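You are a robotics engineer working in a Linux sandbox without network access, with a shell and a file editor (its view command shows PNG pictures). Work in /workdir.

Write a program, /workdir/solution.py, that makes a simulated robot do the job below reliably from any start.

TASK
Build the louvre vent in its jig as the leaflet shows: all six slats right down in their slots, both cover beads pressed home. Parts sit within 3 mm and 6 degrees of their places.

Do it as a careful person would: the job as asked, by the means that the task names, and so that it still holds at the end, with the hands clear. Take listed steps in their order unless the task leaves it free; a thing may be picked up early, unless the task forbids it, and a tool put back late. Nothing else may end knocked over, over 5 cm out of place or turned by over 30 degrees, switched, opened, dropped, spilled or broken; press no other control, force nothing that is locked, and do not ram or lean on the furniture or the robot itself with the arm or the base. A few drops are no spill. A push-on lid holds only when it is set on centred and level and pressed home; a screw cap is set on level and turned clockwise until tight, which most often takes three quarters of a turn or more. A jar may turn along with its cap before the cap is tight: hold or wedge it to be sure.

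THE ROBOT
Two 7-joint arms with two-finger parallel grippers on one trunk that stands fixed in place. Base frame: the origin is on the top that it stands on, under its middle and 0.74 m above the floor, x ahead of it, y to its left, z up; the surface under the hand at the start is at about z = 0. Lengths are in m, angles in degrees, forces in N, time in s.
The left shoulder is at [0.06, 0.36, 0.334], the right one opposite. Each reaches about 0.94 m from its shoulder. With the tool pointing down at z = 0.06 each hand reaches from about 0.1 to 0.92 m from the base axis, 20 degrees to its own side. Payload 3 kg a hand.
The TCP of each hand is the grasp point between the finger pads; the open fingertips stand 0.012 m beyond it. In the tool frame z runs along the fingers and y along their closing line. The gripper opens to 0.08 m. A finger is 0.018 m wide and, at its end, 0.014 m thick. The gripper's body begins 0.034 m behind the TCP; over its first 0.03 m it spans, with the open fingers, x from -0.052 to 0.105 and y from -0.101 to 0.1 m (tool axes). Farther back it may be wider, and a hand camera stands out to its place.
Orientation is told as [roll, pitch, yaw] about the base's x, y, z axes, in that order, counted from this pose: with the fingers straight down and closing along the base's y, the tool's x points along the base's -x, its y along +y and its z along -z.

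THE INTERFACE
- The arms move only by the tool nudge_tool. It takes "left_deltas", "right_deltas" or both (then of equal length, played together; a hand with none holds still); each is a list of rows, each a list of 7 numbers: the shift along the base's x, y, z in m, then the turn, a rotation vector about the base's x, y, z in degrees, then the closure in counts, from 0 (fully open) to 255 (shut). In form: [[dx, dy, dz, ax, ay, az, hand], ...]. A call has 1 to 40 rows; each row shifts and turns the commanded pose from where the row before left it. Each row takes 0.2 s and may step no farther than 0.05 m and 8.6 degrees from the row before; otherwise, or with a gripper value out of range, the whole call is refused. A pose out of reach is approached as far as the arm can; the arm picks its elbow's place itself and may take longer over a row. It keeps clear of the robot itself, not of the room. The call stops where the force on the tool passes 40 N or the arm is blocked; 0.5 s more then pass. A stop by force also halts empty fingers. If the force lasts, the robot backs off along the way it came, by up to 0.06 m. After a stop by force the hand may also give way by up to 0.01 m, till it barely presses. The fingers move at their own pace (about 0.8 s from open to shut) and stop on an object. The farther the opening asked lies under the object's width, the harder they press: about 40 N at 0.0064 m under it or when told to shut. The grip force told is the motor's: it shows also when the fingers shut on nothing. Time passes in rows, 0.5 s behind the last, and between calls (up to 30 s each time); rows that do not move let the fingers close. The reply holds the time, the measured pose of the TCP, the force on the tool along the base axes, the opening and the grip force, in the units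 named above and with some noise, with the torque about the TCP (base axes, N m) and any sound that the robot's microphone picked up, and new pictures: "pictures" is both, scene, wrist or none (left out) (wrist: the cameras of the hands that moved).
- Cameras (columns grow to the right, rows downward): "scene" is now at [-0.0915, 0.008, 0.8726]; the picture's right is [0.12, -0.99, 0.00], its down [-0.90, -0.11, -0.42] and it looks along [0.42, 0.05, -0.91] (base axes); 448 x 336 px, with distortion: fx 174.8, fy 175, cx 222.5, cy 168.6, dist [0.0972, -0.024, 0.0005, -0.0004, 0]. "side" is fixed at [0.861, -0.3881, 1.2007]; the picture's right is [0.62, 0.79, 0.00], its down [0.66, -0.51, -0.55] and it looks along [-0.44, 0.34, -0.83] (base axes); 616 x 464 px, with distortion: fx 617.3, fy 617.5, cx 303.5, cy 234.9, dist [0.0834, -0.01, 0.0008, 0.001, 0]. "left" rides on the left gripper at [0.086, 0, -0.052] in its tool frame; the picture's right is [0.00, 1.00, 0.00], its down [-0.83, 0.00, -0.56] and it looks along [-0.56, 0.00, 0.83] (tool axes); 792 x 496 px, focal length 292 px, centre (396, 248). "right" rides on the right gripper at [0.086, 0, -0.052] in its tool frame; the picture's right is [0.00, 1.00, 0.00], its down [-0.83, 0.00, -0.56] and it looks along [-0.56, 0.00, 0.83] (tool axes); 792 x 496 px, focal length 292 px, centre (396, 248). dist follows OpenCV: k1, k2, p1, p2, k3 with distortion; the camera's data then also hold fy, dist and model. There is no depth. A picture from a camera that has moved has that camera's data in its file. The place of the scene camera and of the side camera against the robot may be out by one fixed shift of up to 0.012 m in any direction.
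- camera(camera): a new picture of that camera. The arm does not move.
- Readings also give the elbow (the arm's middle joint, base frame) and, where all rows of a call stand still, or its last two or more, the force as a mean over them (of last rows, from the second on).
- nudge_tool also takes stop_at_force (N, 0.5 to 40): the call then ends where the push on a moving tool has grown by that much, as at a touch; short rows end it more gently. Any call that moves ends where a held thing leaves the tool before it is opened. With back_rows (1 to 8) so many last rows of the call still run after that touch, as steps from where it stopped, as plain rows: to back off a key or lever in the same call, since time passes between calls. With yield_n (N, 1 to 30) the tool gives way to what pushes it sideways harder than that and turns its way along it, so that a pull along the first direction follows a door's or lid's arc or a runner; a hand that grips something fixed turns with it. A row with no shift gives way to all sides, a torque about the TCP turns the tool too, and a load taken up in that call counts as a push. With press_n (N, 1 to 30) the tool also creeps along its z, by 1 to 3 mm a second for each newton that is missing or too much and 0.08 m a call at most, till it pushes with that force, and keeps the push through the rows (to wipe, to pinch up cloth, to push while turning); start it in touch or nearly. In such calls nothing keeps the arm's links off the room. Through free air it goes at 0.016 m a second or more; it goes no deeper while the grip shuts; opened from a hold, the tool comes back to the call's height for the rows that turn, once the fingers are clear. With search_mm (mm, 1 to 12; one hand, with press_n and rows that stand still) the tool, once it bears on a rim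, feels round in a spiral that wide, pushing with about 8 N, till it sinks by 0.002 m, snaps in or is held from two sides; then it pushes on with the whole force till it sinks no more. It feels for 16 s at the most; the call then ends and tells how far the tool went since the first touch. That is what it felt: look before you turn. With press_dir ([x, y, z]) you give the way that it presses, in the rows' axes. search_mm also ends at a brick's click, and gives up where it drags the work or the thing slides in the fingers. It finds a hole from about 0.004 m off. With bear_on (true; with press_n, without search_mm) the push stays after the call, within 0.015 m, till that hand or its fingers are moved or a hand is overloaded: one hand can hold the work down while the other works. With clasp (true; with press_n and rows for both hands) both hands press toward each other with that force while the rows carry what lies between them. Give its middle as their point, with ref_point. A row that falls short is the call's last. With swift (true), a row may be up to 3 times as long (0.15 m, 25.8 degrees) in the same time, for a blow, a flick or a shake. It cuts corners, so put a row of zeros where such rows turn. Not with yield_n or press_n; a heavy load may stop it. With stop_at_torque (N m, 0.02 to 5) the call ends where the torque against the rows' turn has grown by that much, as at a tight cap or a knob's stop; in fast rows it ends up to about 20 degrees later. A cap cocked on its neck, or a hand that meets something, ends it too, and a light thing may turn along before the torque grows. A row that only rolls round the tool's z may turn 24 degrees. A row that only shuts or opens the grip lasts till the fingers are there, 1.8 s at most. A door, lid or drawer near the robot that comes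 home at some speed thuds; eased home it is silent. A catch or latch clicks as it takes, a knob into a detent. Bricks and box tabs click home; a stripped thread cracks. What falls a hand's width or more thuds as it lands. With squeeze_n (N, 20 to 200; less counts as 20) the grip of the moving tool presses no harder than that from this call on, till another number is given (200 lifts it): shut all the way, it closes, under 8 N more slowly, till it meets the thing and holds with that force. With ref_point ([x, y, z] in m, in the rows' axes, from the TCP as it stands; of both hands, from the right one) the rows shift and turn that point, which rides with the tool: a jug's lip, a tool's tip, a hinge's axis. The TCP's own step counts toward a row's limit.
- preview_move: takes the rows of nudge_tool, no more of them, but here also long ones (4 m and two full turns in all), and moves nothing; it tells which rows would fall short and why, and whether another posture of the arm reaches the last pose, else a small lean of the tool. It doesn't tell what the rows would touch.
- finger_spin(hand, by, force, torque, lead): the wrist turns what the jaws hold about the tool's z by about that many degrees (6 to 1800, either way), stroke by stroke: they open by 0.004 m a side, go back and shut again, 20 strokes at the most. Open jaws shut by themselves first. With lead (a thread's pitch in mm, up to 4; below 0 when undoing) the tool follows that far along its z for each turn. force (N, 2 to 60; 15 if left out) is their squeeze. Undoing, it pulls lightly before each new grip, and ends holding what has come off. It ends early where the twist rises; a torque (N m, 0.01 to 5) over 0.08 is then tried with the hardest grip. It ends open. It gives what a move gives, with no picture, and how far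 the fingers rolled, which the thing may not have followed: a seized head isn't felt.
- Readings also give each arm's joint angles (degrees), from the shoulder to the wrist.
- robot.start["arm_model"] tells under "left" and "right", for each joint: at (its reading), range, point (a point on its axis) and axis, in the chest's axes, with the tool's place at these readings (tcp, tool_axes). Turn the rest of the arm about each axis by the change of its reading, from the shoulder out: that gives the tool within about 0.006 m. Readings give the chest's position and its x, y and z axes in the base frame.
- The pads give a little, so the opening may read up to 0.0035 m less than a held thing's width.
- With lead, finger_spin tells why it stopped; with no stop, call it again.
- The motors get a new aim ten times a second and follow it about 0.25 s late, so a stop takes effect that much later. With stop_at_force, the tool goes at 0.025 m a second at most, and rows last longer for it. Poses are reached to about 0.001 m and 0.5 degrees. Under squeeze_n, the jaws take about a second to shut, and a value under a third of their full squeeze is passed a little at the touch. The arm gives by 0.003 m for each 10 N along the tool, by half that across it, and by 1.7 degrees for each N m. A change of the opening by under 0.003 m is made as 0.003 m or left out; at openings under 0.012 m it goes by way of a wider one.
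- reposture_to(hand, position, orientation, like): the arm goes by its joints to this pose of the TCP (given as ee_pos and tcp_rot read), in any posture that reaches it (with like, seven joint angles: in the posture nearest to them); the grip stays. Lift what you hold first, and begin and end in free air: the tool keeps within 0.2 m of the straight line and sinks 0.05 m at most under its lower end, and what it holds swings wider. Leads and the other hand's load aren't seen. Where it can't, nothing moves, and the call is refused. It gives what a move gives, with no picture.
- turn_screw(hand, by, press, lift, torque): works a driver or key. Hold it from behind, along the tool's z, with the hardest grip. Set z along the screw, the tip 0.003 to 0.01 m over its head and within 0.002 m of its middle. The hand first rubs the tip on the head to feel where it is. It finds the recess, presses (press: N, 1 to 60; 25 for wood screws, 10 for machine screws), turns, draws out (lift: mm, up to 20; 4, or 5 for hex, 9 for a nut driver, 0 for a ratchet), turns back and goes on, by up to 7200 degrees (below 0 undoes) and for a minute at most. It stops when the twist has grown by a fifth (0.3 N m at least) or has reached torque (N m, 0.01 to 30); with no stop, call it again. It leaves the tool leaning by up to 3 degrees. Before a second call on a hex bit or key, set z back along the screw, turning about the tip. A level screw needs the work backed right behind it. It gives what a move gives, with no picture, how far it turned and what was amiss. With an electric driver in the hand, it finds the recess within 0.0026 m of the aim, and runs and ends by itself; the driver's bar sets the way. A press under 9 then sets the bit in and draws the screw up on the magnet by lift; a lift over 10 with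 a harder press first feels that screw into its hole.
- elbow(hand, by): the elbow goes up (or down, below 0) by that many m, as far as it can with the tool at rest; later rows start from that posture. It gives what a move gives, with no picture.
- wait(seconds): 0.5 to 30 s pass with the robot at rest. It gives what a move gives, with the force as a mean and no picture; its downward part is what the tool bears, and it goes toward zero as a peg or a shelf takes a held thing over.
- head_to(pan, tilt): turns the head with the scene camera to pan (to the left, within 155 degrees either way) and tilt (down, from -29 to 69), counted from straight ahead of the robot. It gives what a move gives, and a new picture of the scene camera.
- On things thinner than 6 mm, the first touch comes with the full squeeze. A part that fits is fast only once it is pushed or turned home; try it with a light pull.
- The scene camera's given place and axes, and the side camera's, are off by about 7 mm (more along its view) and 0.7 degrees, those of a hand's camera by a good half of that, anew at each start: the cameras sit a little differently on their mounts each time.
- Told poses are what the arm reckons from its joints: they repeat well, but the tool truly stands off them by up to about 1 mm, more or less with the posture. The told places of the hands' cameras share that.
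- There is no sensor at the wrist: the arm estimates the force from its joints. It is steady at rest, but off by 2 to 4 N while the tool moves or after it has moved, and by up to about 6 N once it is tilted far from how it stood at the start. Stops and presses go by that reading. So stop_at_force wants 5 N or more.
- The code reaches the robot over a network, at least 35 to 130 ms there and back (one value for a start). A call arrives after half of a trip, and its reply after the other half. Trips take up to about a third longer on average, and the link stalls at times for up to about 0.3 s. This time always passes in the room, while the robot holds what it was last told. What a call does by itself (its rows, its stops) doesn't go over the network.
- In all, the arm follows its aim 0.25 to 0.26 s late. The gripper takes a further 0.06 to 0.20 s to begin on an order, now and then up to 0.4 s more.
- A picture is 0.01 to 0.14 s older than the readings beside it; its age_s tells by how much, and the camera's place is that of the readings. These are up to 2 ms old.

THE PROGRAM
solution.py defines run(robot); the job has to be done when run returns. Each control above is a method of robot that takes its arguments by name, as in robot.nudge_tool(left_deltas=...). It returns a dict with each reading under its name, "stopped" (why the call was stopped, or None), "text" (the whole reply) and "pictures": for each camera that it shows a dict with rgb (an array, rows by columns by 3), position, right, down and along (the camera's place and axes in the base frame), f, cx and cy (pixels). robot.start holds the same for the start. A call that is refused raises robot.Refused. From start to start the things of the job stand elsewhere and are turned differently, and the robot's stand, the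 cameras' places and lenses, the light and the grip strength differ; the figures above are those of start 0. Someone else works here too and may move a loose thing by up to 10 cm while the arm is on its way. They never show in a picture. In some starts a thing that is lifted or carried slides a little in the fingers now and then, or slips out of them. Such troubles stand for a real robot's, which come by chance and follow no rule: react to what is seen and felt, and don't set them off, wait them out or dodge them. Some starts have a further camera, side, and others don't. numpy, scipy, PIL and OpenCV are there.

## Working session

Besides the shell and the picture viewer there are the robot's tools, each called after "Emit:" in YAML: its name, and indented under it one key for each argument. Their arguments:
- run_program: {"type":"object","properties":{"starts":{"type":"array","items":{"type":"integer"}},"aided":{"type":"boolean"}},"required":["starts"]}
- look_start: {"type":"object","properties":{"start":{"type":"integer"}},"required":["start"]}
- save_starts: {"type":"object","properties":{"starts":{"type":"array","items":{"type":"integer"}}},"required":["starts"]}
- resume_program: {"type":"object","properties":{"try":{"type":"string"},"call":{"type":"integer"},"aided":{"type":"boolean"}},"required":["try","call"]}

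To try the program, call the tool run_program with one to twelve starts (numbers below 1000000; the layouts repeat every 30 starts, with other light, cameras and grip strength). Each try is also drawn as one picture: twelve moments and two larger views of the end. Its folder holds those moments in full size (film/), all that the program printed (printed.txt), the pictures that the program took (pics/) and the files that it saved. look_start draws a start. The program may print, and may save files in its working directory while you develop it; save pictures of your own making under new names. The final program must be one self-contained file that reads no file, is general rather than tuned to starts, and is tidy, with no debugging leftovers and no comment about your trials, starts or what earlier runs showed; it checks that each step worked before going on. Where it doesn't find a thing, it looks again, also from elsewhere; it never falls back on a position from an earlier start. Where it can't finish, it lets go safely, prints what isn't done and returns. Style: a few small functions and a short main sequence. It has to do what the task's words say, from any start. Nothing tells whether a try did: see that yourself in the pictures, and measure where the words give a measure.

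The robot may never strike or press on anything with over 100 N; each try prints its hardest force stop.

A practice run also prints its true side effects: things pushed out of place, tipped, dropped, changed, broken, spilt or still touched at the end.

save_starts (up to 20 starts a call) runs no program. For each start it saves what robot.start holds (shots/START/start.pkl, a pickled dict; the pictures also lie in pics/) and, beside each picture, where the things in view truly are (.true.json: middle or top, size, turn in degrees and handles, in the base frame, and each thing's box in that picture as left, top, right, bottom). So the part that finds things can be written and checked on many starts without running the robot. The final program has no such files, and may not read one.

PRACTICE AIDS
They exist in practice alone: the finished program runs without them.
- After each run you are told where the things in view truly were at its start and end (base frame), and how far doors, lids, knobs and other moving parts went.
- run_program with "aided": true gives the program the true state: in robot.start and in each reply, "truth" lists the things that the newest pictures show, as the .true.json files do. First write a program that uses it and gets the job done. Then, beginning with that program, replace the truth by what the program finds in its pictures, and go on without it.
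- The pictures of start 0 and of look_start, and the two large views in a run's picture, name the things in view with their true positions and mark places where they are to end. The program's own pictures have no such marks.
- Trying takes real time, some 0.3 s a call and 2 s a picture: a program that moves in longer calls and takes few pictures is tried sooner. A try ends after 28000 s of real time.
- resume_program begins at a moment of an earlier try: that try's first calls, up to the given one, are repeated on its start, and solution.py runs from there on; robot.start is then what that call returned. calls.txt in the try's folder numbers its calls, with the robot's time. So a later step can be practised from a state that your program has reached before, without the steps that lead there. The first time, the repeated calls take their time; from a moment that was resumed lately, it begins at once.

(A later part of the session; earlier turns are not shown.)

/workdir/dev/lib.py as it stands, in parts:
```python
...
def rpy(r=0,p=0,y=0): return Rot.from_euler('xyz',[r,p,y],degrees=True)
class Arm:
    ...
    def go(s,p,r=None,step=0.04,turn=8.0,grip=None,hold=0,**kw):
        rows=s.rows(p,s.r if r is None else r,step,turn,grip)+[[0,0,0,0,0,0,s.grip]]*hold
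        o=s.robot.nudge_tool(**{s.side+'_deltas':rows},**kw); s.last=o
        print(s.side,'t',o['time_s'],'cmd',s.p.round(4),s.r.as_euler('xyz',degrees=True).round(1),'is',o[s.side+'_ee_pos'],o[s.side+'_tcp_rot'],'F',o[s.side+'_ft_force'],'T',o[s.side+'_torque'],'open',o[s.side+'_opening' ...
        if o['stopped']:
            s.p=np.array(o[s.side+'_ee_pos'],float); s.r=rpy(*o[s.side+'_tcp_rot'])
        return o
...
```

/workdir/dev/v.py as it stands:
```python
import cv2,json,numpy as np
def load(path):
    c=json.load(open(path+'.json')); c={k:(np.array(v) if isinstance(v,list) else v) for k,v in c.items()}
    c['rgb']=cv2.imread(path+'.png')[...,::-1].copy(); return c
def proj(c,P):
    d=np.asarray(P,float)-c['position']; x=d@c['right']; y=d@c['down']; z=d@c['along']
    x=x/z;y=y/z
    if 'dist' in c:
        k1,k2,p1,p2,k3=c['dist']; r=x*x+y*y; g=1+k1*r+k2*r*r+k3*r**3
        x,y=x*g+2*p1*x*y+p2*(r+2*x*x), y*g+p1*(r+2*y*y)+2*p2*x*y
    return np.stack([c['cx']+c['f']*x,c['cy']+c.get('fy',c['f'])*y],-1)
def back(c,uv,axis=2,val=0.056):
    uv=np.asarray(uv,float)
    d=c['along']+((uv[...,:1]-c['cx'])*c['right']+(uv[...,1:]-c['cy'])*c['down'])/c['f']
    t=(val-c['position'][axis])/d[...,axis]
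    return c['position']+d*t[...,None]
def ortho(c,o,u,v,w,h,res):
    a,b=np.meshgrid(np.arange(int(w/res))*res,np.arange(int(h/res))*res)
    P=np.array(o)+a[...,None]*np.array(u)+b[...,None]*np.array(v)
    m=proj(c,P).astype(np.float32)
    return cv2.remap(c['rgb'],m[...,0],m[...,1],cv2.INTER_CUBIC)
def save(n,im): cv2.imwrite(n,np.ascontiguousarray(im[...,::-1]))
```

View /workdir/dev/leaf.png

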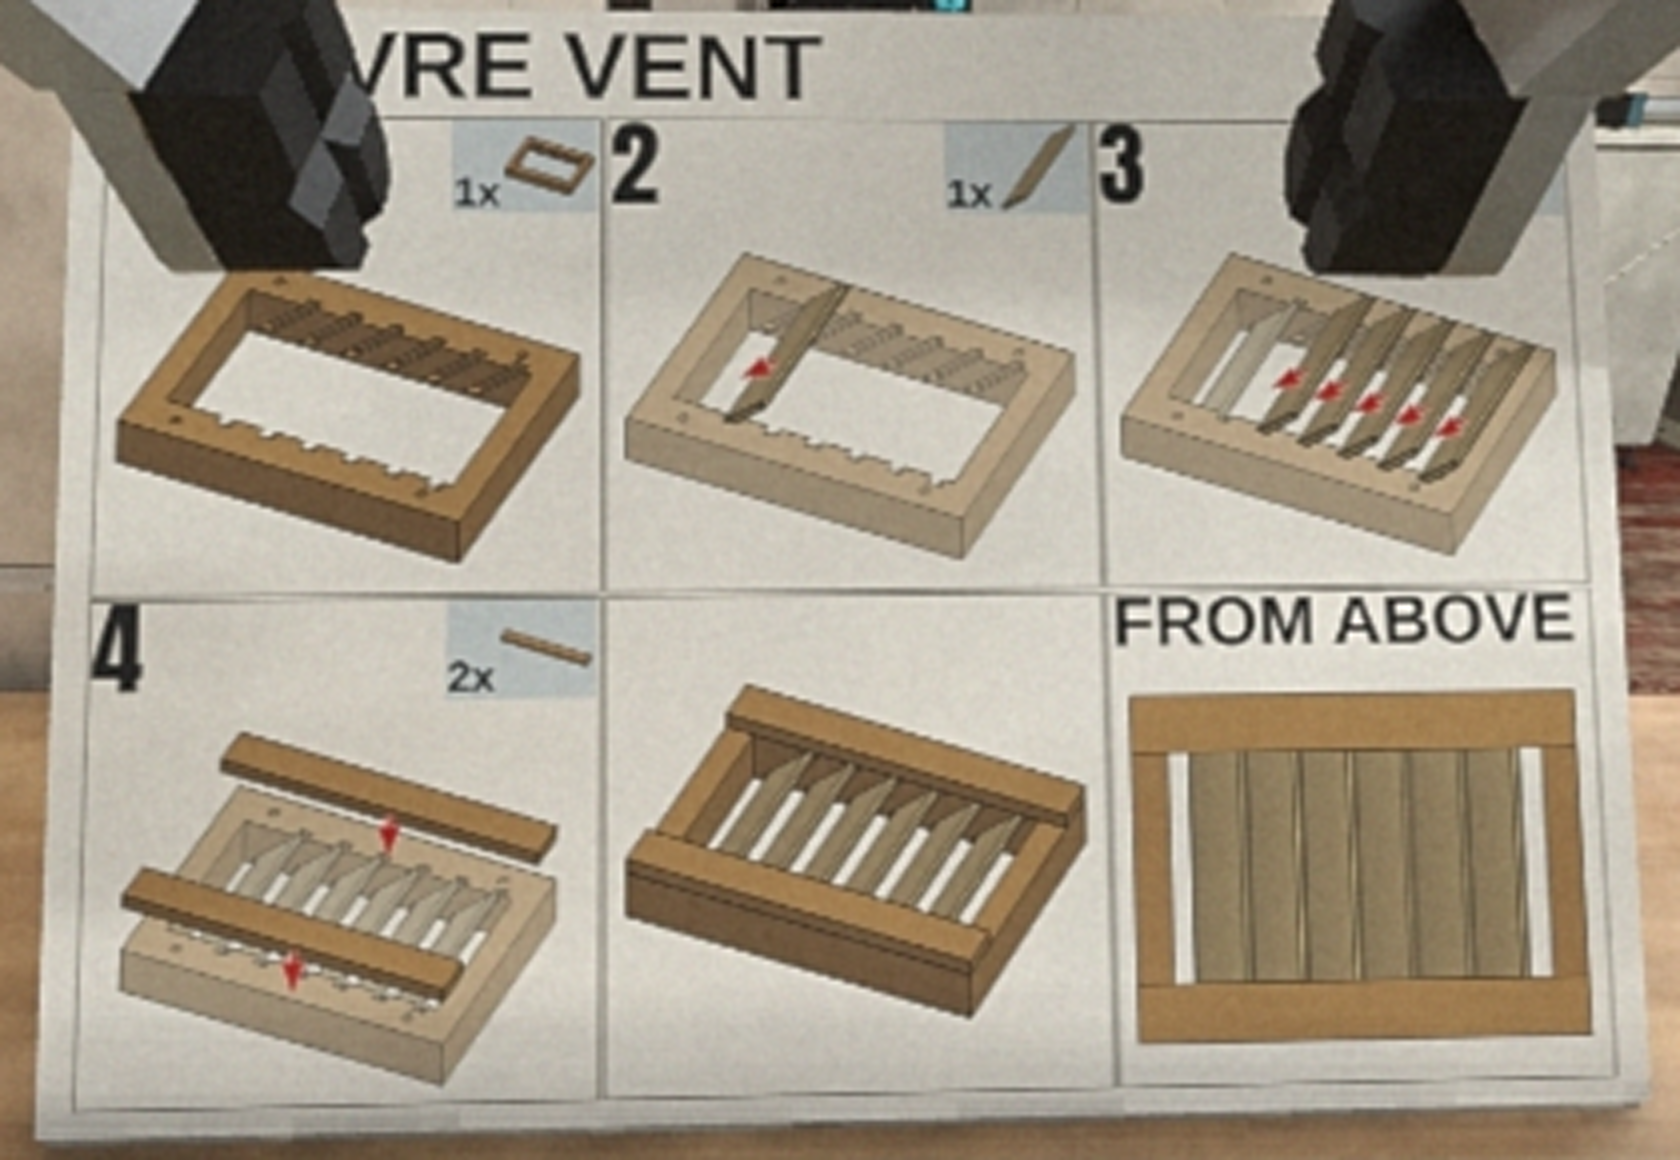

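View /workdir/dev/rail.png

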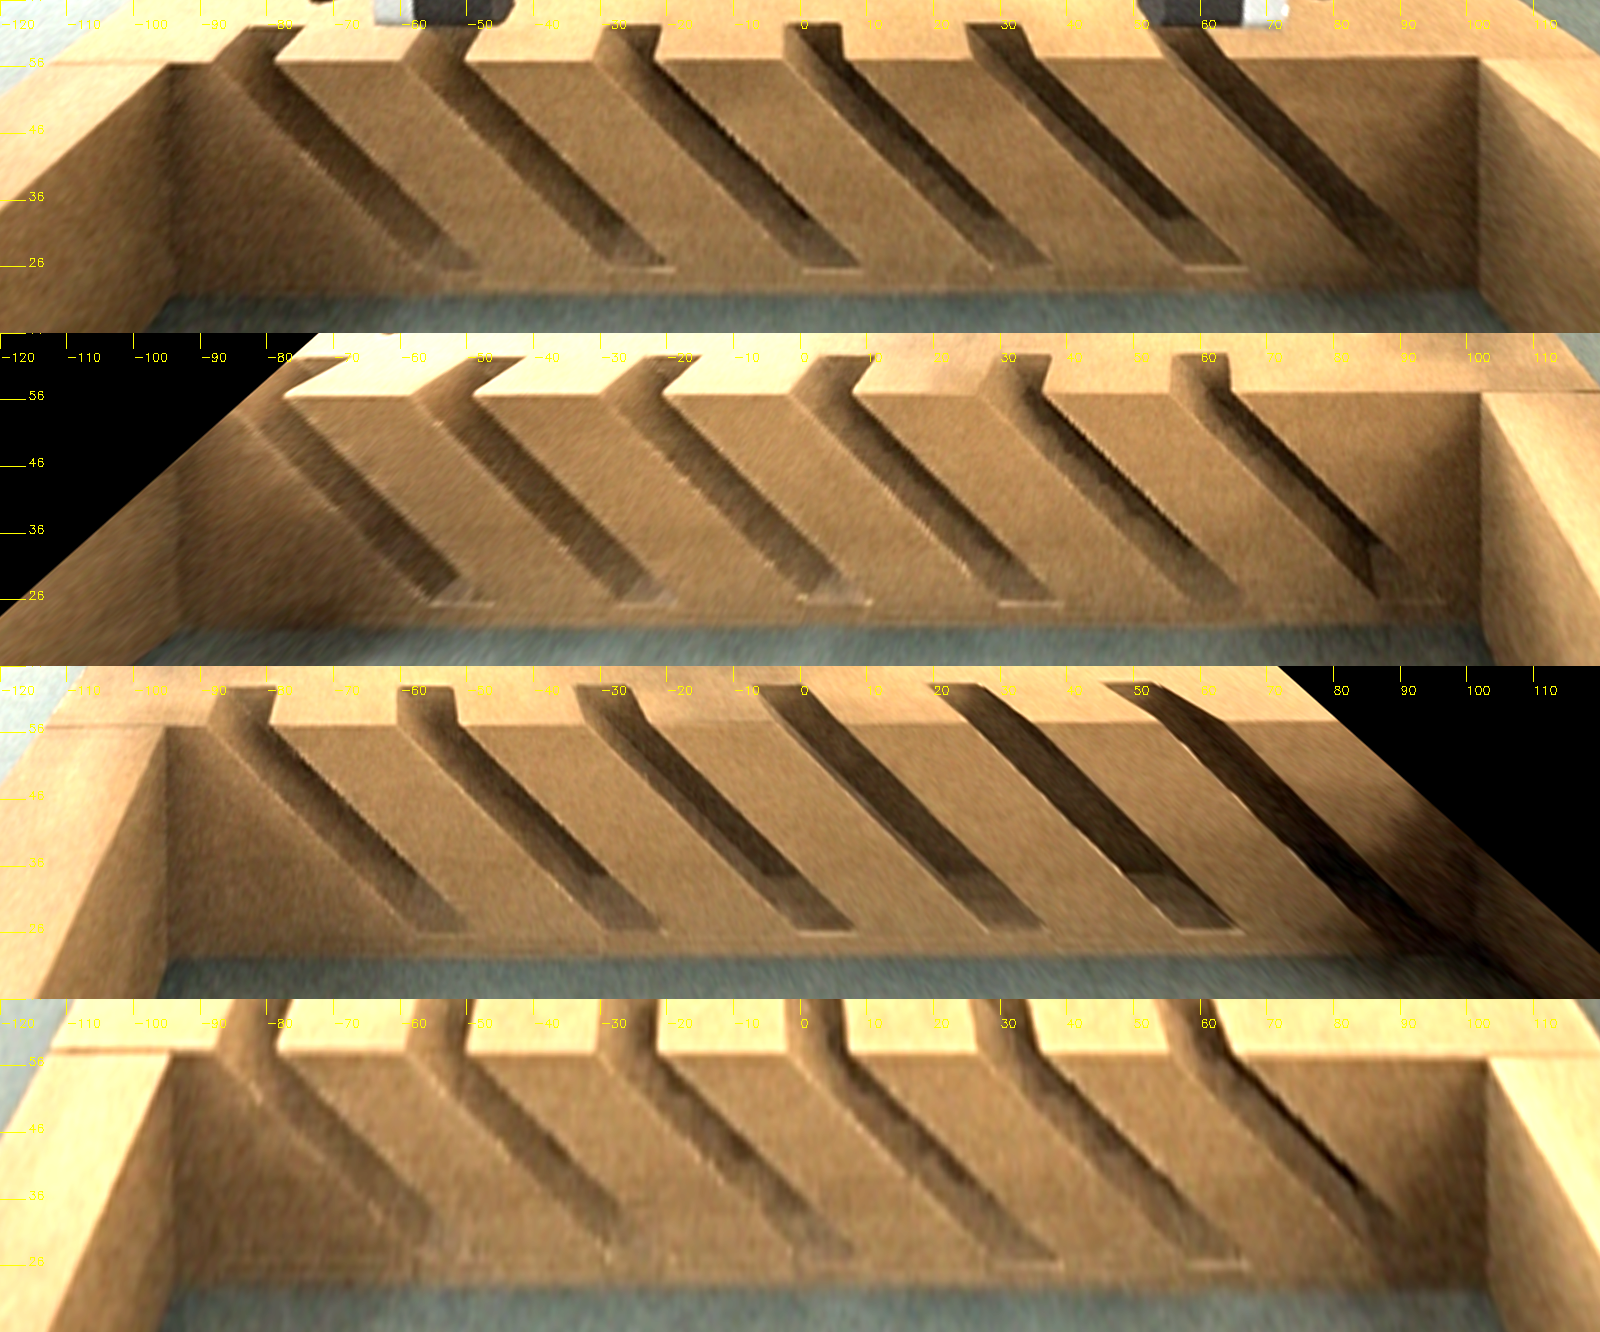

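```bash
cd /workdir; cat dev/lib.py > solution.py; cat >> solution.py <<'E'
def run(robot):
    L=Arm(robot,'left'); R=Arm(robot,'right')
    fx,fy=0.31,0.07
    R.go([0.4,-0.35,0.35])
    L.go([0.35,0.2,0.36],grip=255)
    L.go([fx,0.06,0.2],grip=255)
    o=robot.preview_move(left_deltas=[[0,0.3,-0.05,0,0,0,255],[0,0,-0.09,0,0,0,255]]); print(o)
    for th in (25,30,35,40,45):
        t=np.radians(th)
        y=fy-0.108+0.095*np.cos(t)+0.038*np.sin(t)
        z=0.056+0.1*np.sin(t)-0.034*np.cos(t)
        L.go([fx,y,z+0.01],rpy(th,0,0),hold=2,pictures='both')
        o=L.go([fx,y,z-0.02],step=0.001,stop_at_force=6)
        print(th,'contact z above frame',o['left_ee_pos'][2]-0.056,'box says',z-0.056)
        print(o['text'][:300])
        L.go([fx,y,z+0.03])
    robot.camera(camera='side')
E
```

```text
(no output)
```

Emit:
run_program:
  starts: [0]
  aided: true

```text
start 0: the program ran to its end; ended at 36 s after 20 calls; force stops 1, the hardest at 40 N; side effects: none; picture: runs/005_start0/film.png
truly, at the start (base frame, m): louvre slat middle [0.31, 0.265, 0.043], turned -90.0 degrees; louvre slat middle [0.31, 0.315, 0.043], turned -90.0 degrees; louvre slat middle [0.31, 0.365, 0.043], turned -90.0 degrees; louvre slat middle [0.31, -0.125, 0.043], turned -90.0 degrees; louvre slat middle [0.31, -0.175, 0.043], turned -90.0 degrees; louvre slat middle [0.31, -0.225, 0.043], turned -90.0 degrees; cover bead middle [0.31, -0.3, 0.033], turned 0.0 degrees; cover bead middle [0.31, 0.44, 0.033], turned 0.0 degrees; louvre vent leaflet middle [0.564, 0.061, 0.133], turned -88.0 degrees; louvre frame middle [0.31, 0.07, 0.038], turned -90.0 degrees
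truly, at the end (base frame, m): louvre slat middle [0.31, 0.265, 0.043], turned -90.0 degrees; louvre slat middle [0.31, 0.315, 0.043], turned -90.0 degrees; louvre slat middle [0.31, 0.365, 0.043], turned -90.0 degrees; louvre slat middle [0.31, -0.125, 0.043], turned -90.0 degrees; louvre slat middle [0.31, -0.175, 0.043], turned -90.0 degrees; louvre slat middle [0.31, -0.225, 0.043], turned -90.0 degrees; cover bead middle [0.31, -0.3, 0.033], turned 0.0 degrees; cover bead middle [0.31, 0.44, 0.033], turned 0.0 degrees; louvre frame middle [0.31, 0.07, 0.038], turned -90.0 degrees; louvre vent kit board middle [0.31, 0.07, 0.018], turned -90.0 degrees; louvre vent leaflet middle [0.564, 0.061, 0.133], turned -88.0 degrees; book rack kit board middle [0.56, 0.25, -0.177], turned -90.0 degrees
3095, 0.0623, 0.1158] [35.1, 0.0, 0.0] F [2.6, 0.0, -2.0] T [0.14, 0.31, 0.1] open 0.0 0.1 stop None [14.1, 17.5, 43.0, 136.3, -31.7, 67.1, 81.1] None
left t 25.0 cmd [0.31   0.0592 0.1042] [40.  0.  0.] is [0.3101, 0.0594, 0.1038] [40.4, -0.1, 0.1] F [-0.6, 0.6, -0.2] T [-0.02, 0.07, 0.08] open 0.0 0.1 stop None [17.9, 23.3, 40.7, 131.9, -34.8, 73.4, 84.6] None
left t 28.9 cmd [0.31   0.0592 0.0742] [40.  0.  0.] is [0.3098, 0.0594, 0.0895] [40.3, -0.1, 0.0] F [1.9, 2.0, 2.9] T [-0.28, 0.22, 0.37] open 0.0 0.0 stop stopped in row 17 (left hand): the force on the tool changed by as much as was asked; the commanded pose now lies on the row's line, as far along as the tool got [18.7, 25.5, 39.6, 131.6, -36.2, 72.2, 85.9] None
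40 contact z above frame 0.033499999999999995 box says 0.03823324990260867
time_s: 28.9
left_ee_pos: [0.3098, 0.0594, 0.0895]
left_tcp_rot: [40.3, -0.1, 0.0]
left_ft_force: [1.9, 2.0, 2.9]
left_torque: [-0.28, 0.22, 0.37]
left_opening: 0.0
left_grip_force: 0.0
left_joint angles: [18.7, 25.5, 39.6, 131.6, -36.2, 72.2, 85.9]
left_elbow: [0.226, 0.248, 0.592]
right_ee_pos: [0
left t 29.7 cmd [0.31   0.0592 0.1242] [40.3 -0.1 -0. ] is [0.3102, 0.0599, 0.1245] [40.3, -0.2, 0.0] F [2.3, 2.3, 1.3] T [-0.11, 0.24, 0.13] open 0.0 0.1 stop None [17.2, 19.7, 41.8, 132.4, -32.3, 74.6, 82.3] None
left t 30.9 cmd [0.31   0.056  0.1127] [45.  0.  0.] is [0.3104, 0.0562, 0.1123] [45.1, -0.2, 0.1] F [1.5, 3.5, -0.1] T [-0.13, 0.37, 0.27] open 0.0 0.0 stop None [20.6, 25.3, 39.7, 128.3, -34.6, 79.9, 85.1] None
left t 35.0 cmd [0.31   0.056  0.0827] [45.  0.  0.] is [0.3104, 0.0565, 0.0968] [45.0, -0.2, 0.0] F [1.0, -0.5, 1.2] T [-0.17, 0.34, 0.09] open 0.0 0.0 stop stopped in row 18 (left hand): the force on the tool changed by as much as was asked; the commanded pose now lies on the row's line, as far along as the tool got [21.4, 27.4, 38.6, 128.0, -36.0, 78.7, 86.3] None
45 contact z above frame 0.040799999999999996 box says 0.04666904755831213
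time_s: 35.0
left_ee_pos: [0.3104, 0.0565, 0.0968]
left_tcp_rot: [45.0, -0.2, 0.0]
left_ft_force: [1.0, -0.5, 1.2]
left_torque: [-0.17, 0.34, 0.09]
left_opening: 0.0
left_grip_force: 0.0
left_joint angles: [21.4, 27.4, 38.6, 128.0, -36.0, 78.7, 86.3]
left_elbow: [0.2301, 0.238, 0.5849]
right_ee_pos:
left t 35.8 cmd [0.31   0.056  0.1327] [45.  -0.2 -0. ] is [0.3095, 0.0562, 0.1328] [44.9, -0.2, 0.0] F [1.6, -1.1, -1.0] T [0.22, 0.26, 0.14] open 0.0 0.1 stop None [20.2, 21.8, 40.6, 128.8, -32.4, 81.1, 83.0] None
```

```bash
cd /workdir; grep -v '^left_\|^right_\|^time_s' runs/005_start0/printed.txt | cut -c1-420 | head -24; ls runs/005_start0/pics runs/005_start0/film
```

```text
right t 1.8 cmd [ 0.4  -0.35  0.35] [0. 0. 0.] is [0.3998, -0.3496, 0.3499] [0.2, -0.2, 0.1] F [0.2, 0.5, -0.3] T [0.04, -0.05, -0.09] open 0.0799 0.0 stop None [8.4, -39.1, -6.0, 152.0, -3.9, 66.8, 5.2] None
left t 3.6 cmd [0.35 0.2  0.36] [0. 0. 0.] is [0.3494, 0.1996, 0.36] [0.2, -0.4, 0.2] F [1.3, 0.8, -0.5] T [0.01, 0.21, -0.07] open 0.0 29.4 stop None [10.1, -43.0, 16.4, 151.8, 11.5, 70.1, 18.5] None
left t 5.5 cmd [0.31 0.06 0.2 ] [0. 0. 0.] is [0.3088, 0.0599, 0.1996] [0.1, -0.1, 0.1] F [1.7, 1.2, 0.4] T [-0.08, 0.36, 0.06] open 0.0 29.0 stop None [14.2, -17.7, 38.5, 156.2, 17.2, 39.1, 38.0] None
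{'stopped': None, 'text': "left hand would fall short: row 1, 2 (row 1: the arm would meet the robot's body; short by 0.07 m and 0.0 degrees; another posture of the arm reaches the last pose)", 'left hand would fall short': "row 1, 2 (row 1: the arm would meet the robot's body; short by 0.07 m and 0.0 degrees; another posture of the arm reaches the last pose)", 'truth': [{'name': 'louvre slat', 'centre': [0.31, 0.265
left t 7.3 cmd [0.31   0.0642 0.0774] [25.  0.  0.] is [0.3098, 0.0643, 0.0772] [24.9, -0.1, 0.2] F [1.3, 1.5, 0.9] T [0.01, 0.18, 0.24] open 0.0 28.7 stop None [9.9, 18.9, 42.5, 142.3, -36.1, 51.1, 83.1] None
left t 11.1 cmd [0.31   0.0642 0.0474] [25.  0.  0.] is [0.3098, 0.0642, 0.0637] [24.5, -0.1, 0.2] F [2.2, 1.7, -1.2] T [-0.12, 0.39, 0.15] open 0.0 0.1 stop stopped in row 16 (left hand): the force on the tool passed its limit at 40 N (the readings are from after the stop); the commanded pose is now the measured one [10.9, 21.2, 40.7, 142.0, -38.6, 49.7, 84.9] None
25 contact z above frame 0.0077000000000000055 box says 0.011447361414823852
left t 11.8 cmd [0.31   0.0642 0.0974] [24.5 -0.1  0.2] is [0.3096, 0.0647, 0.097] [24.5, -0.1, 0.2] F [1.4, 0.4, -1.6] T [0.27, 0.34, 0.07] open 0.0 0.0 stop None [8.4, 14.6, 44.5, 143.4, -31.8, 51.6, 79.6] None
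left t 13.0 cmd [0.31   0.0633 0.0866] [30.  0.  0.] is [0.31, 0.0636, 0.086] [30.3, 0.0, 0.2] F [0.9, 0.9, 1.0] T [-0.04, 0.21, 0.09] open 0.0 0.0 stop None [12.4, 20.1, 42.1, 138.9, -35.3, 58.9, 83.4] None
left t 16.9 cmd [0.31   0.0633 0.0566] [30.  0.  0.] is [0.3098, 0.063, 0.0721] [30.0, 0.0, 0.1] F [1.1, -1.2, 0.1] T [0.27, 0.26, 0.02] open 0.0 0.0 stop stopped in row 17 (left hand): the force on the tool changed by as much as was asked; the commanded pose now lies on the row's line, as far along as the tool got [13.4, 22.4, 40.7, 138.6, -37.4, 57.6, 85.0] None
30 contact z above frame 0.016099999999999996 box says 0.02055513627132908
left t 17.7 cmd [0.31   0.0633 0.1066] [30.   0.   0.1] is [0.3096, 0.0637, 0.1071] [30.0, 0.0, 0.0] F [1.9, 0.8, -1.0] T [0.08, 0.42, 0.1] open 0.0 0.2 stop None [11.2, 15.7, 43.9, 139.9, -31.5, 59.7, 80.2] None
left t 18.8 cmd [0.31   0.0616 0.0955] [35.  0.  0.] is [0.31, 0.0622, 0.096] [35.2, 0.1, 0.1] F [2.0, 0.5, 0.4] T [0.08, 0.35, 0.14] open 0.0 0.1 stop None [14.8, 21.2, 41.8, 135.7, -34.7, 66.0, 83.6] None
left t 23.0 cmd [0.31   0.0616 0.0655] [35.  0.  0.] is [0.31, 0.0613, 0.0807] [34.9, 0.1, 0.0] F [1.4, 0.8, 0.5] T [-0.2, 0.29, 0.12] open 0.0 0.0 stop stopped in row 18 (left hand): the force on the tool changed by as much as was asked; the commanded pose now lies on the row's line, as far along as the tool got [15.8, 23.7, 40.3, 135.3, -36.6, 64.7, 85.2] None
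35 contact z above frame 0.024699999999999993 box says 0.02950647412927889
left t 23.8 cmd [0.31   0.0616 0.1155] [34.9  0.1 -0. ] is [0.3095, 0.0623, 0.1158] [35.1, 0.0, 0.0] F [2.6, 0.0, -2.0] T [0.14, 0.31, 0.1] open 0.0 0.1 stop None [14.1, 17.5, 43.0, 136.3, -31.7, 67.1, 81.1] None
left t 25.0 cmd [0.31   0.0592 0.1042] [40.  0.  0.] is [0.3101, 0.0594, 0.1038] [40.4, -0.1, 0.1] F [-0.6, 0.6, -0.2] T [-0.02, 0.07, 0.08] open 0.0 0.1 stop None [17.9, 23.3, 40.7, 131.9, -34.8, 73.4, 84.6] None
left t 28.9 cmd [0.31   0.0592 0.0742] [40.  0.  0.] is [0.3098, 0.0594, 0.0895] [40.3, -0.1, 0.0] F [1.9, 2.0, 2.9] T [-0.28, 0.22, 0.37] open 0.0 0.0 stop stopped in row 17 (left hand): the force on the tool changed by as much as was asked; the commanded pose now lies on the row's line, as far along as the tool got [18.7, 25.5, 39.6, 131.6, -36.2, 72.2, 85.9] None
40 contact z above frame 0.033499999999999995 box says 0.03823324990260867
left t 29.7 cmd [0.31   0.0592 0.1242] [40.3 -0.1 -0. ] is [0.3102, 0.0599, 0.1245] [40.3, -0.2, 0.0] F [2.3, 2.3, 1.3] T [-0.11, 0.24, 0.13] open 0.0 0.1 stop None [17.2, 19.7, 41.8, 132.4, -32.3, 74.6, 82.3] None
left t 30.9 cmd [0.31   0.056  0.1127] [45.  0.  0.] is [0.3104, 0.0562, 0.1123] [45.1, -0.2, 0.1] F [1.5, 3.5, -0.1] T [-0.13, 0.37, 0.27] open 0.0 0.0 stop None [20.6, 25.3, 39.7, 128.3, -34.6, 79.9, 85.1] None
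left t 35.0 cmd [0.31   0.056  0.0827] [45.  0.  0.] is [0.3104, 0.0565, 0.0968] [45.0, -0.2, 0.0] F [1.0, -0.5, 1.2] T [-0.17, 0.34, 0.09] open 0.0 0.0 stop stopped in row 18 (left hand): the force on the tool changed by as much as was asked; the commanded pose now lies on the row's line, as far along as the tool got [21.4, 27.4, 38.6, 128.0, -36.0, 78.7, 86.3] None
45 contact z above frame 0.040799999999999996 box says 0.04666904755831213
left t 35.8 cmd [0.31   0.056  0.1327] [45.  -0.2 -0. ] is [0.3095, 0.0562, 0.1328] [44.9, -0.2, 0.0] F [1.6, -1.1, -1.0] T [0.22, 0.26, 0.14] open 0.0 0.1 stop None [20.2, 21.8, 40.6, 128.8, -32.4, 81.1, 83.0] None
runs/005_start0/film:
00_0s.png
01_5s.png
02_5s.png
03_7s.png
04_13s.png
05_19s.png
06_19s.png
07_25s.png
08_31s.png
09_36s.png
10_36s.png
11_36s.png

runs/005_start0/pics:
000_left.json
000_left.png
000_right.json
000_right.png
000_scene.json
000_scene.png
000_side.json
000_side.png
006_left.json
006_left.png
006_scene.json
006_scene.png
009_left.json
009_left.png
009_scene.json
009_scene.png
012_left.json
012_left.png
012_scene.json
012_scene.png
015_left.json
015_left.png
015_scene.json
015_scene.png
018_left.json
018_left.png
018_scene.json
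018_scene.png
021_side.json
021_side.png
```

View /workdir/runs/005_start0/film.png

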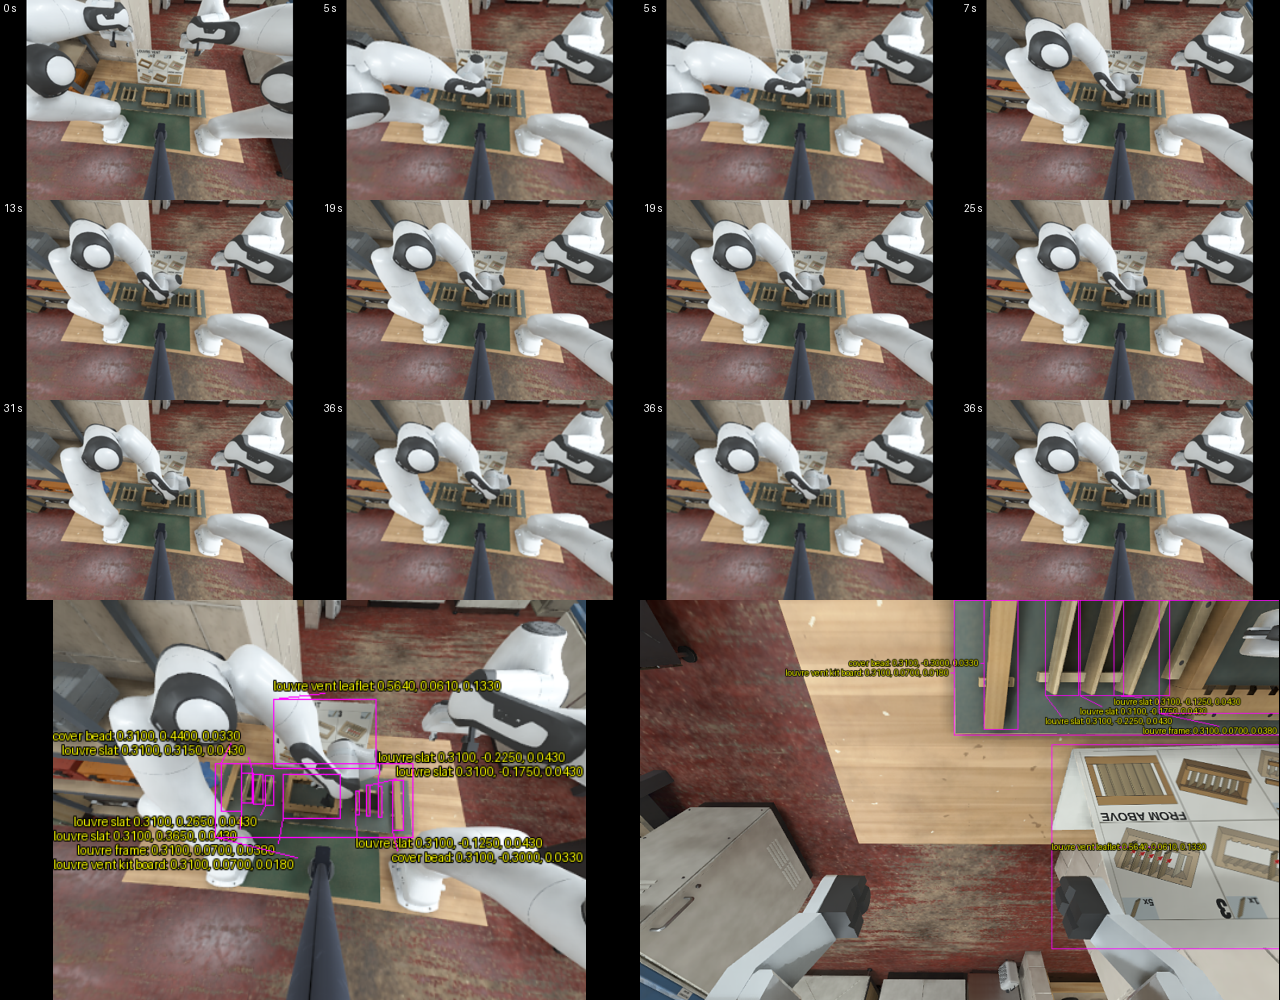

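```bash
cd /workdir/dev; python3 -c "
import pickle,numpy as np
np.set_printoptions(precision=4,suppress=True,linewidth=200)
for s in range(8):
    d=pickle.load(open(f'../shots/{s}/start.pkl','rb'))
    for h in ('left','right'):
        c=d['pictures'][h]
        print(s,h,c['position']-d[h+'_ee_pos'],c['right'],c['along'],np.array(d['arm_model'][h]['tool_axes'])[2], d[h+'_tcp_rot'], c['age_s'], c['rgb'].mean())
"
cat > fit.py <<'E'
import numpy as np, cv2
from v import *
from scipy.spatial.transform import Rotation as Rot
from scipy.optimize import least_squares
from scipy.ndimage import map_coordinates
def model(g):
    hx,hy,ix,iy,sd,s0,sp,sw,hox,hoy,hr=g
    P=[];N=[]
    def line(a,b,n,k):
        for t in (np.arange(k)+0.5)/k: P.append([a[0]+t*(b[0]-a[0]),a[1]+t*(b[1]-a[1]),0]); N.append([*n,0])
    for s in (-1,1):
        line((s*hx,-hy+.004),(s*hx,hy-.004),(s,0),30)
        line((-hx+.004,s*hy),(hx-.004,s*hy),(0,s),24)
        line((-ix+.004,s*iy),(ix-.004,s*iy),(0,-s),16)
        for k in range(6):
            y=s0+k*sp
            line((s*(ix+sd),y-sw/4),(s*(ix+sd),y+sw/4),(-s,0),2)
            line((s*(ix+.0015),y+sw/2),(s*(ix+sd-.0015),y+sw/2),(0,-1),2)
            line((s*(ix+.0015),y-sw/2),(s*(ix+sd-.0015),y-sw/2),(0,1),2)
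            line((s*ix,y+sw/2+.002),(s*ix,y+sp-sw/2-.002),(-s,0),3)
        for t in (-1,1):
            for a in np.arange(10)*np.pi/5:
                P.append([s*hox+hr*np.cos(a),t*hoy+hr*np.sin(a),0]); N.append([-np.cos(a),-np.sin(a),0])
    return np.array(P),np.array(N)
def camfix(c,e):
    R=np.stack([c['right'],c['down'],c['along']],1); R=Rot.from_matrix(R).as_matrix()
    R2=R@Rot.from_rotvec(e[3:6]).as_matrix()
    d=dict(c); d['position']=c['position']+R@e[:3]; d['right'],d['down'],d['along']=R2.T
    return d
def hits(im,uv,n,reach):
    s=np.arange(-reach-2,reach+2.01,0.5); t=np.stack([-n[:,1],n[:,0]],1)
    pr=0
    for k in (-1,0,1):
        q=uv[:,None]+s[None,:,None]*n[:,None]+k*t[:,None]
        pr=pr+map_coordinates(im,[q[...,1],q[...,0]],order=1,cval=np.nan)/3
    g=pr[:,:-2]-pr[:,2:]; s=s[1:-1]
    ok=np.isfinite(g).all(1); g=np.nan_to_num(g)
    i=np.argmax(g[:,1:-1],1)+1; r=np.arange(len(i))
    a,b,c=g[r,i-1],g[r,i],g[r,i+1]
    off=s[i]+0.25*(a-c)/np.minimum(a-2*b+c,-1e-9)
    return uv+off[:,None]*n, ok&(b>4)&(b>=a)&(b>=c)
if __name__=='__main__':
    cams=[load(f'../runs/004_start0/pics/{n}_left') for n in ('003','005','006','007','009','010','011')]+[load(f'../runs/005_start0/pics/{n}_left') for n in ('006','009','012','015','018')]
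    ims=[cv2.GaussianBlur(c['rgb'][...,0].astype(np.float32),(0,0),0.7) for c in cams]
    g=np.array([.089,.118,.059,.099,.007,-.0885,.029,.0094,.074,.085,.003])
    x=np.r_[g[2:],0,0,np.zeros(6),np.zeros(6*len(cams))]
    x[11]=-0.0035
    def pr(x,i):
        P,N=model(np.r_[.089,.118,x[:9]]); P=P+[.31,.07,.056]
        c=camfix(camfix(cams[i],x[11:17]),x[17+6*i:23+6*i])
        uv=proj(c,P); T=np.cross(N,[0,0,1]); t=proj(c,P+1e-4*T)-uv; n=np.stack([t[:,1],-t[:,0]],1); n/=np.linalg.norm(n,axis=1)[:,None]
        n*=np.sign(((proj(c,P+1e-4*N)-uv)*n).sum(1))[:,None]
        return uv+x[9:11],n
    for reach in (8,5,3,2,2):
        H=[]
        for i in range(len(cams)):
            uv,n=pr(x,i); h,ok=hits(ims[i],uv,n,reach); H.append((h,n,ok))
        def res(x):
            r=[((pr(x,i)[0]-h)*n).sum(1)[ok] for i,(h,n,ok) in enumerate(H)]
            return np.concatenate(r+[x[17:]/np.tile([.0005]*3+[.002]*3,len(cams))*0.3,x[9:11]*0.3])
        s=least_squares(res,x,loss='soft_l1',f_scale=0.3,x_scale=np.r_[[.001]*9,1,1,[.001]*(len(x)-11)],max_nfev=8); x=s.x
        print(reach,np.median(abs(s.fun)),(x[:9]*1000).round(2),x[9:11].round(2),(x[11:14]*1000).round(2),np.degrees(x[14:17]).round(2))
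    print((x[17:].reshape(-1,6)*[1000,1000,1000,57.3,57.3,57.3]).round(2))
    out=[]
    for i in (3,9):
        im=cv2.resize(cams[i]['rgb'],None,fx=2,fy=2,interpolation=cv2.INTER_CUBIC)
        uv,n=pr(x,i)
        for p,ok in zip(uv,H[i][2]): cv2.circle(im,tuple(((p+.5)*2-.5).round().astype(int)),1,(0,255,0) if ok else (255,0,0),-1)
        out.append(im)
    save('fit.png',np.vstack(out))
E
time python3 fit.py
```

```text
0 left [-0.0858  0.      0.0524] [-0.0007  1.      0.0002] [ 0.5622  0.0006 -0.827 ] [ 0.0004  0.     -1.    ] [0.0, 0.0, 0.0] 0.017 128.11205468665145
0 right [-0.0872 -0.0005  0.0519] [-0.0008  1.      0.0008] [ 0.5623  0.0011 -0.8269] [ 0.0007  0.0006 -1.    ] [0.0, 0.0, 0.0] 0.044 131.7246151026393
1 left [-0.0864 -0.0002  0.0519] [-0.0019  1.      0.0001] [ 0.5622  0.0012 -0.827 ] [-0.0007  0.0004 -1.    ] [0.0, 0.0, 0.0] 0.032 88.93526494786576
1 right [-0.0873 -0.0006  0.0519] [-0.0016  1.     -0.0006] [ 0.5626  0.0004 -0.8267] [-0.0001 -0.0002 -1.    ] [0.0, 0.0, 0.0] 0.029 108.9587279040404
2 left [-0.0857  0.0003  0.0523] [0.0004 1.     0.0006] [ 0.5599  0.0003 -0.8286] [-0.0013  0.0004 -1.    ] [0.0, 0.1, 0.0] 0.033 117.0410345049962
2 right [-0.0863 -0.0006  0.0516] [ 0.0022  1.     -0.0002] [ 0.5607 -0.0015 -0.828 ] [-0.0006 -0.0002 -1.    ] [0.0, 0.0, -0.1] 0.051 190.0678865265559
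3 left [-0.086   0.0002  0.0523] [-0.0021  1.     -0.0003] [ 0.5624  0.0009 -0.8268] [-0.0002  0.     -1.    ] [0.0, 0.0, 0.0] 0.026 100.12022611871402
3 right [-0.087 -0.001  0.052] [-0.0017  1.      0.0001] [ 0.5624  0.001  -0.8269] [-0.0003  0.0002 -1.    ] [0.0, 0.0, 0.0] 0.014 96.15845111056805
4 left [-0.0869  0.0002  0.0524] [-0.0014  1.      0.0007] [ 0.562   0.0014 -0.8272] [-0.0004  0.0003 -1.    ] [0.0, 0.0, 0.0] 0.035 99.31827430894971
4 right [-0.0855  0.0002  0.0521] [-0.0011  1.      0.0001] [ 0.5616  0.0007 -0.8274] [-0.0005  0.0001 -1.    ] [0.0, 0.0, 0.0] 0.053 108.15137429401543
5 left [-0.0869  0.      0.0521] [-0.0028  1.     -0.0012] [ 0.5633  0.0005 -0.8263] [ 0.0008 -0.0004 -1.    ] [0.0, 0.0, 0.2] 0.033 124.9369026284349
5 right [-0.0854 -0.0005  0.0519] [ 0.0005  1.     -0.0012] [ 0.5623 -0.0014 -0.8269] [-0.0001 -0.0003 -1.    ] [0.0, 0.0, 0.0] 0.034 136.39061990876507
6 left [-0.0862  0.0009  0.0526] [-0.0007  1.      0.0011] [ 0.5628  0.0013 -0.8266] [ 0.0008  0.0005 -1.    ] [0.0, 0.0, -0.1] 0.112 96.77687747773433
6 right [-0.0864 -0.0006  0.0519] [-0.0008  1.      0.0007] [ 0.5617  0.001  -0.8273] [-0.0004 -0.0001 -1.    ] [0.0, 0.0, -0.1] 0.109 130.59818022292822
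7 left [-0.0865  0.0005  0.0523] [ 0.0006  1.     -0.0011] [ 0.5614 -0.0013 -0.8276] [-0.0001  0.0001 -1.    ] [0.0, 0.0, 0.0] 0.031 133.16029668323014
7 right [-0.0858 -0.0002  0.0516] [-0.      1.     -0.0015] [ 0.5612 -0.0012 -0.8277] [-0.0001  0.0001 -1.    ] [0.0, 0.0, 0.0] 0.046 133.6675593298577
8 0.44125733412080237 [ 58.89  99.02   6.95 -88.45  28.96   9.4   73.98  84.99   3.02] [0.15 0.35] [-3.67 -0.81 -0.27] [ 0.01 -0.   -0.  ]
5 0.20904675473124948 [ 58.99  99.13   7.   -88.39  28.97   9.38  74.01  85.     3.16] [ 0.47 -0.27] [-3.18 -1.02 -0.44] [ 0.03 -0.11 -0.06]
3 0.15493394302288874 [ 58.99  99.15   7.01 -88.25  28.99   9.39  74.    85.05   3.16] [-0.47 -1.5 ] [-2.77 -1.28 -0.39] [ 0.19 -0.35 -0.12]
2 0.14690223787294243 [ 59.01  99.16   7.01 -88.25  29.     9.39  74.01  85.06   3.16] [-0.58 -1.44] [-2.76 -1.3  -0.4 ] [ 0.17 -0.36 -0.12]
2 0.14619024897130742 [ 59.01  99.15   7.01 -88.24  28.99   9.39  74.01  85.06   3.16] [-0.56 -1.48] [-2.75 -1.32 -0.4 ] [ 0.17 -0.36 -0.12]
[[ 0.15 -0.17 -0.12  0.01 -0.02 -0.02]
 [ 0.3   0.16  0.19  0.04 -0.09 -0.02]
 [ 0.14 -0.29  0.11 -0.06 -0.04  0.03]
 [ 0.15 -0.26  0.11 -0.05 -0.02  0.04]
 [ 0.17 -0.1  -0.25 -0.01 -0.05  0.07]
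 [-0.11  0.18 -0.11  0.07  0.04  0.01]
 [-0.37 -0.13 -0.04 -0.08  0.07 -0.  ]
 [-0.12  0.31  0.17 -0.    0.01 -0.02]
 [ 0.21 -0.05 -0.05  0.01  0.03 -0.02]
 [-0.17 -0.    0.06  0.    0.01 -0.01]
 [-0.3   0.22  0.06  0.03  0.03 -0.01]
 [-0.09  0.14 -0.16  0.02  0.03 -0.02]]
real	0m23.631s
user	0m25.166s
sys	0m0.289s
```

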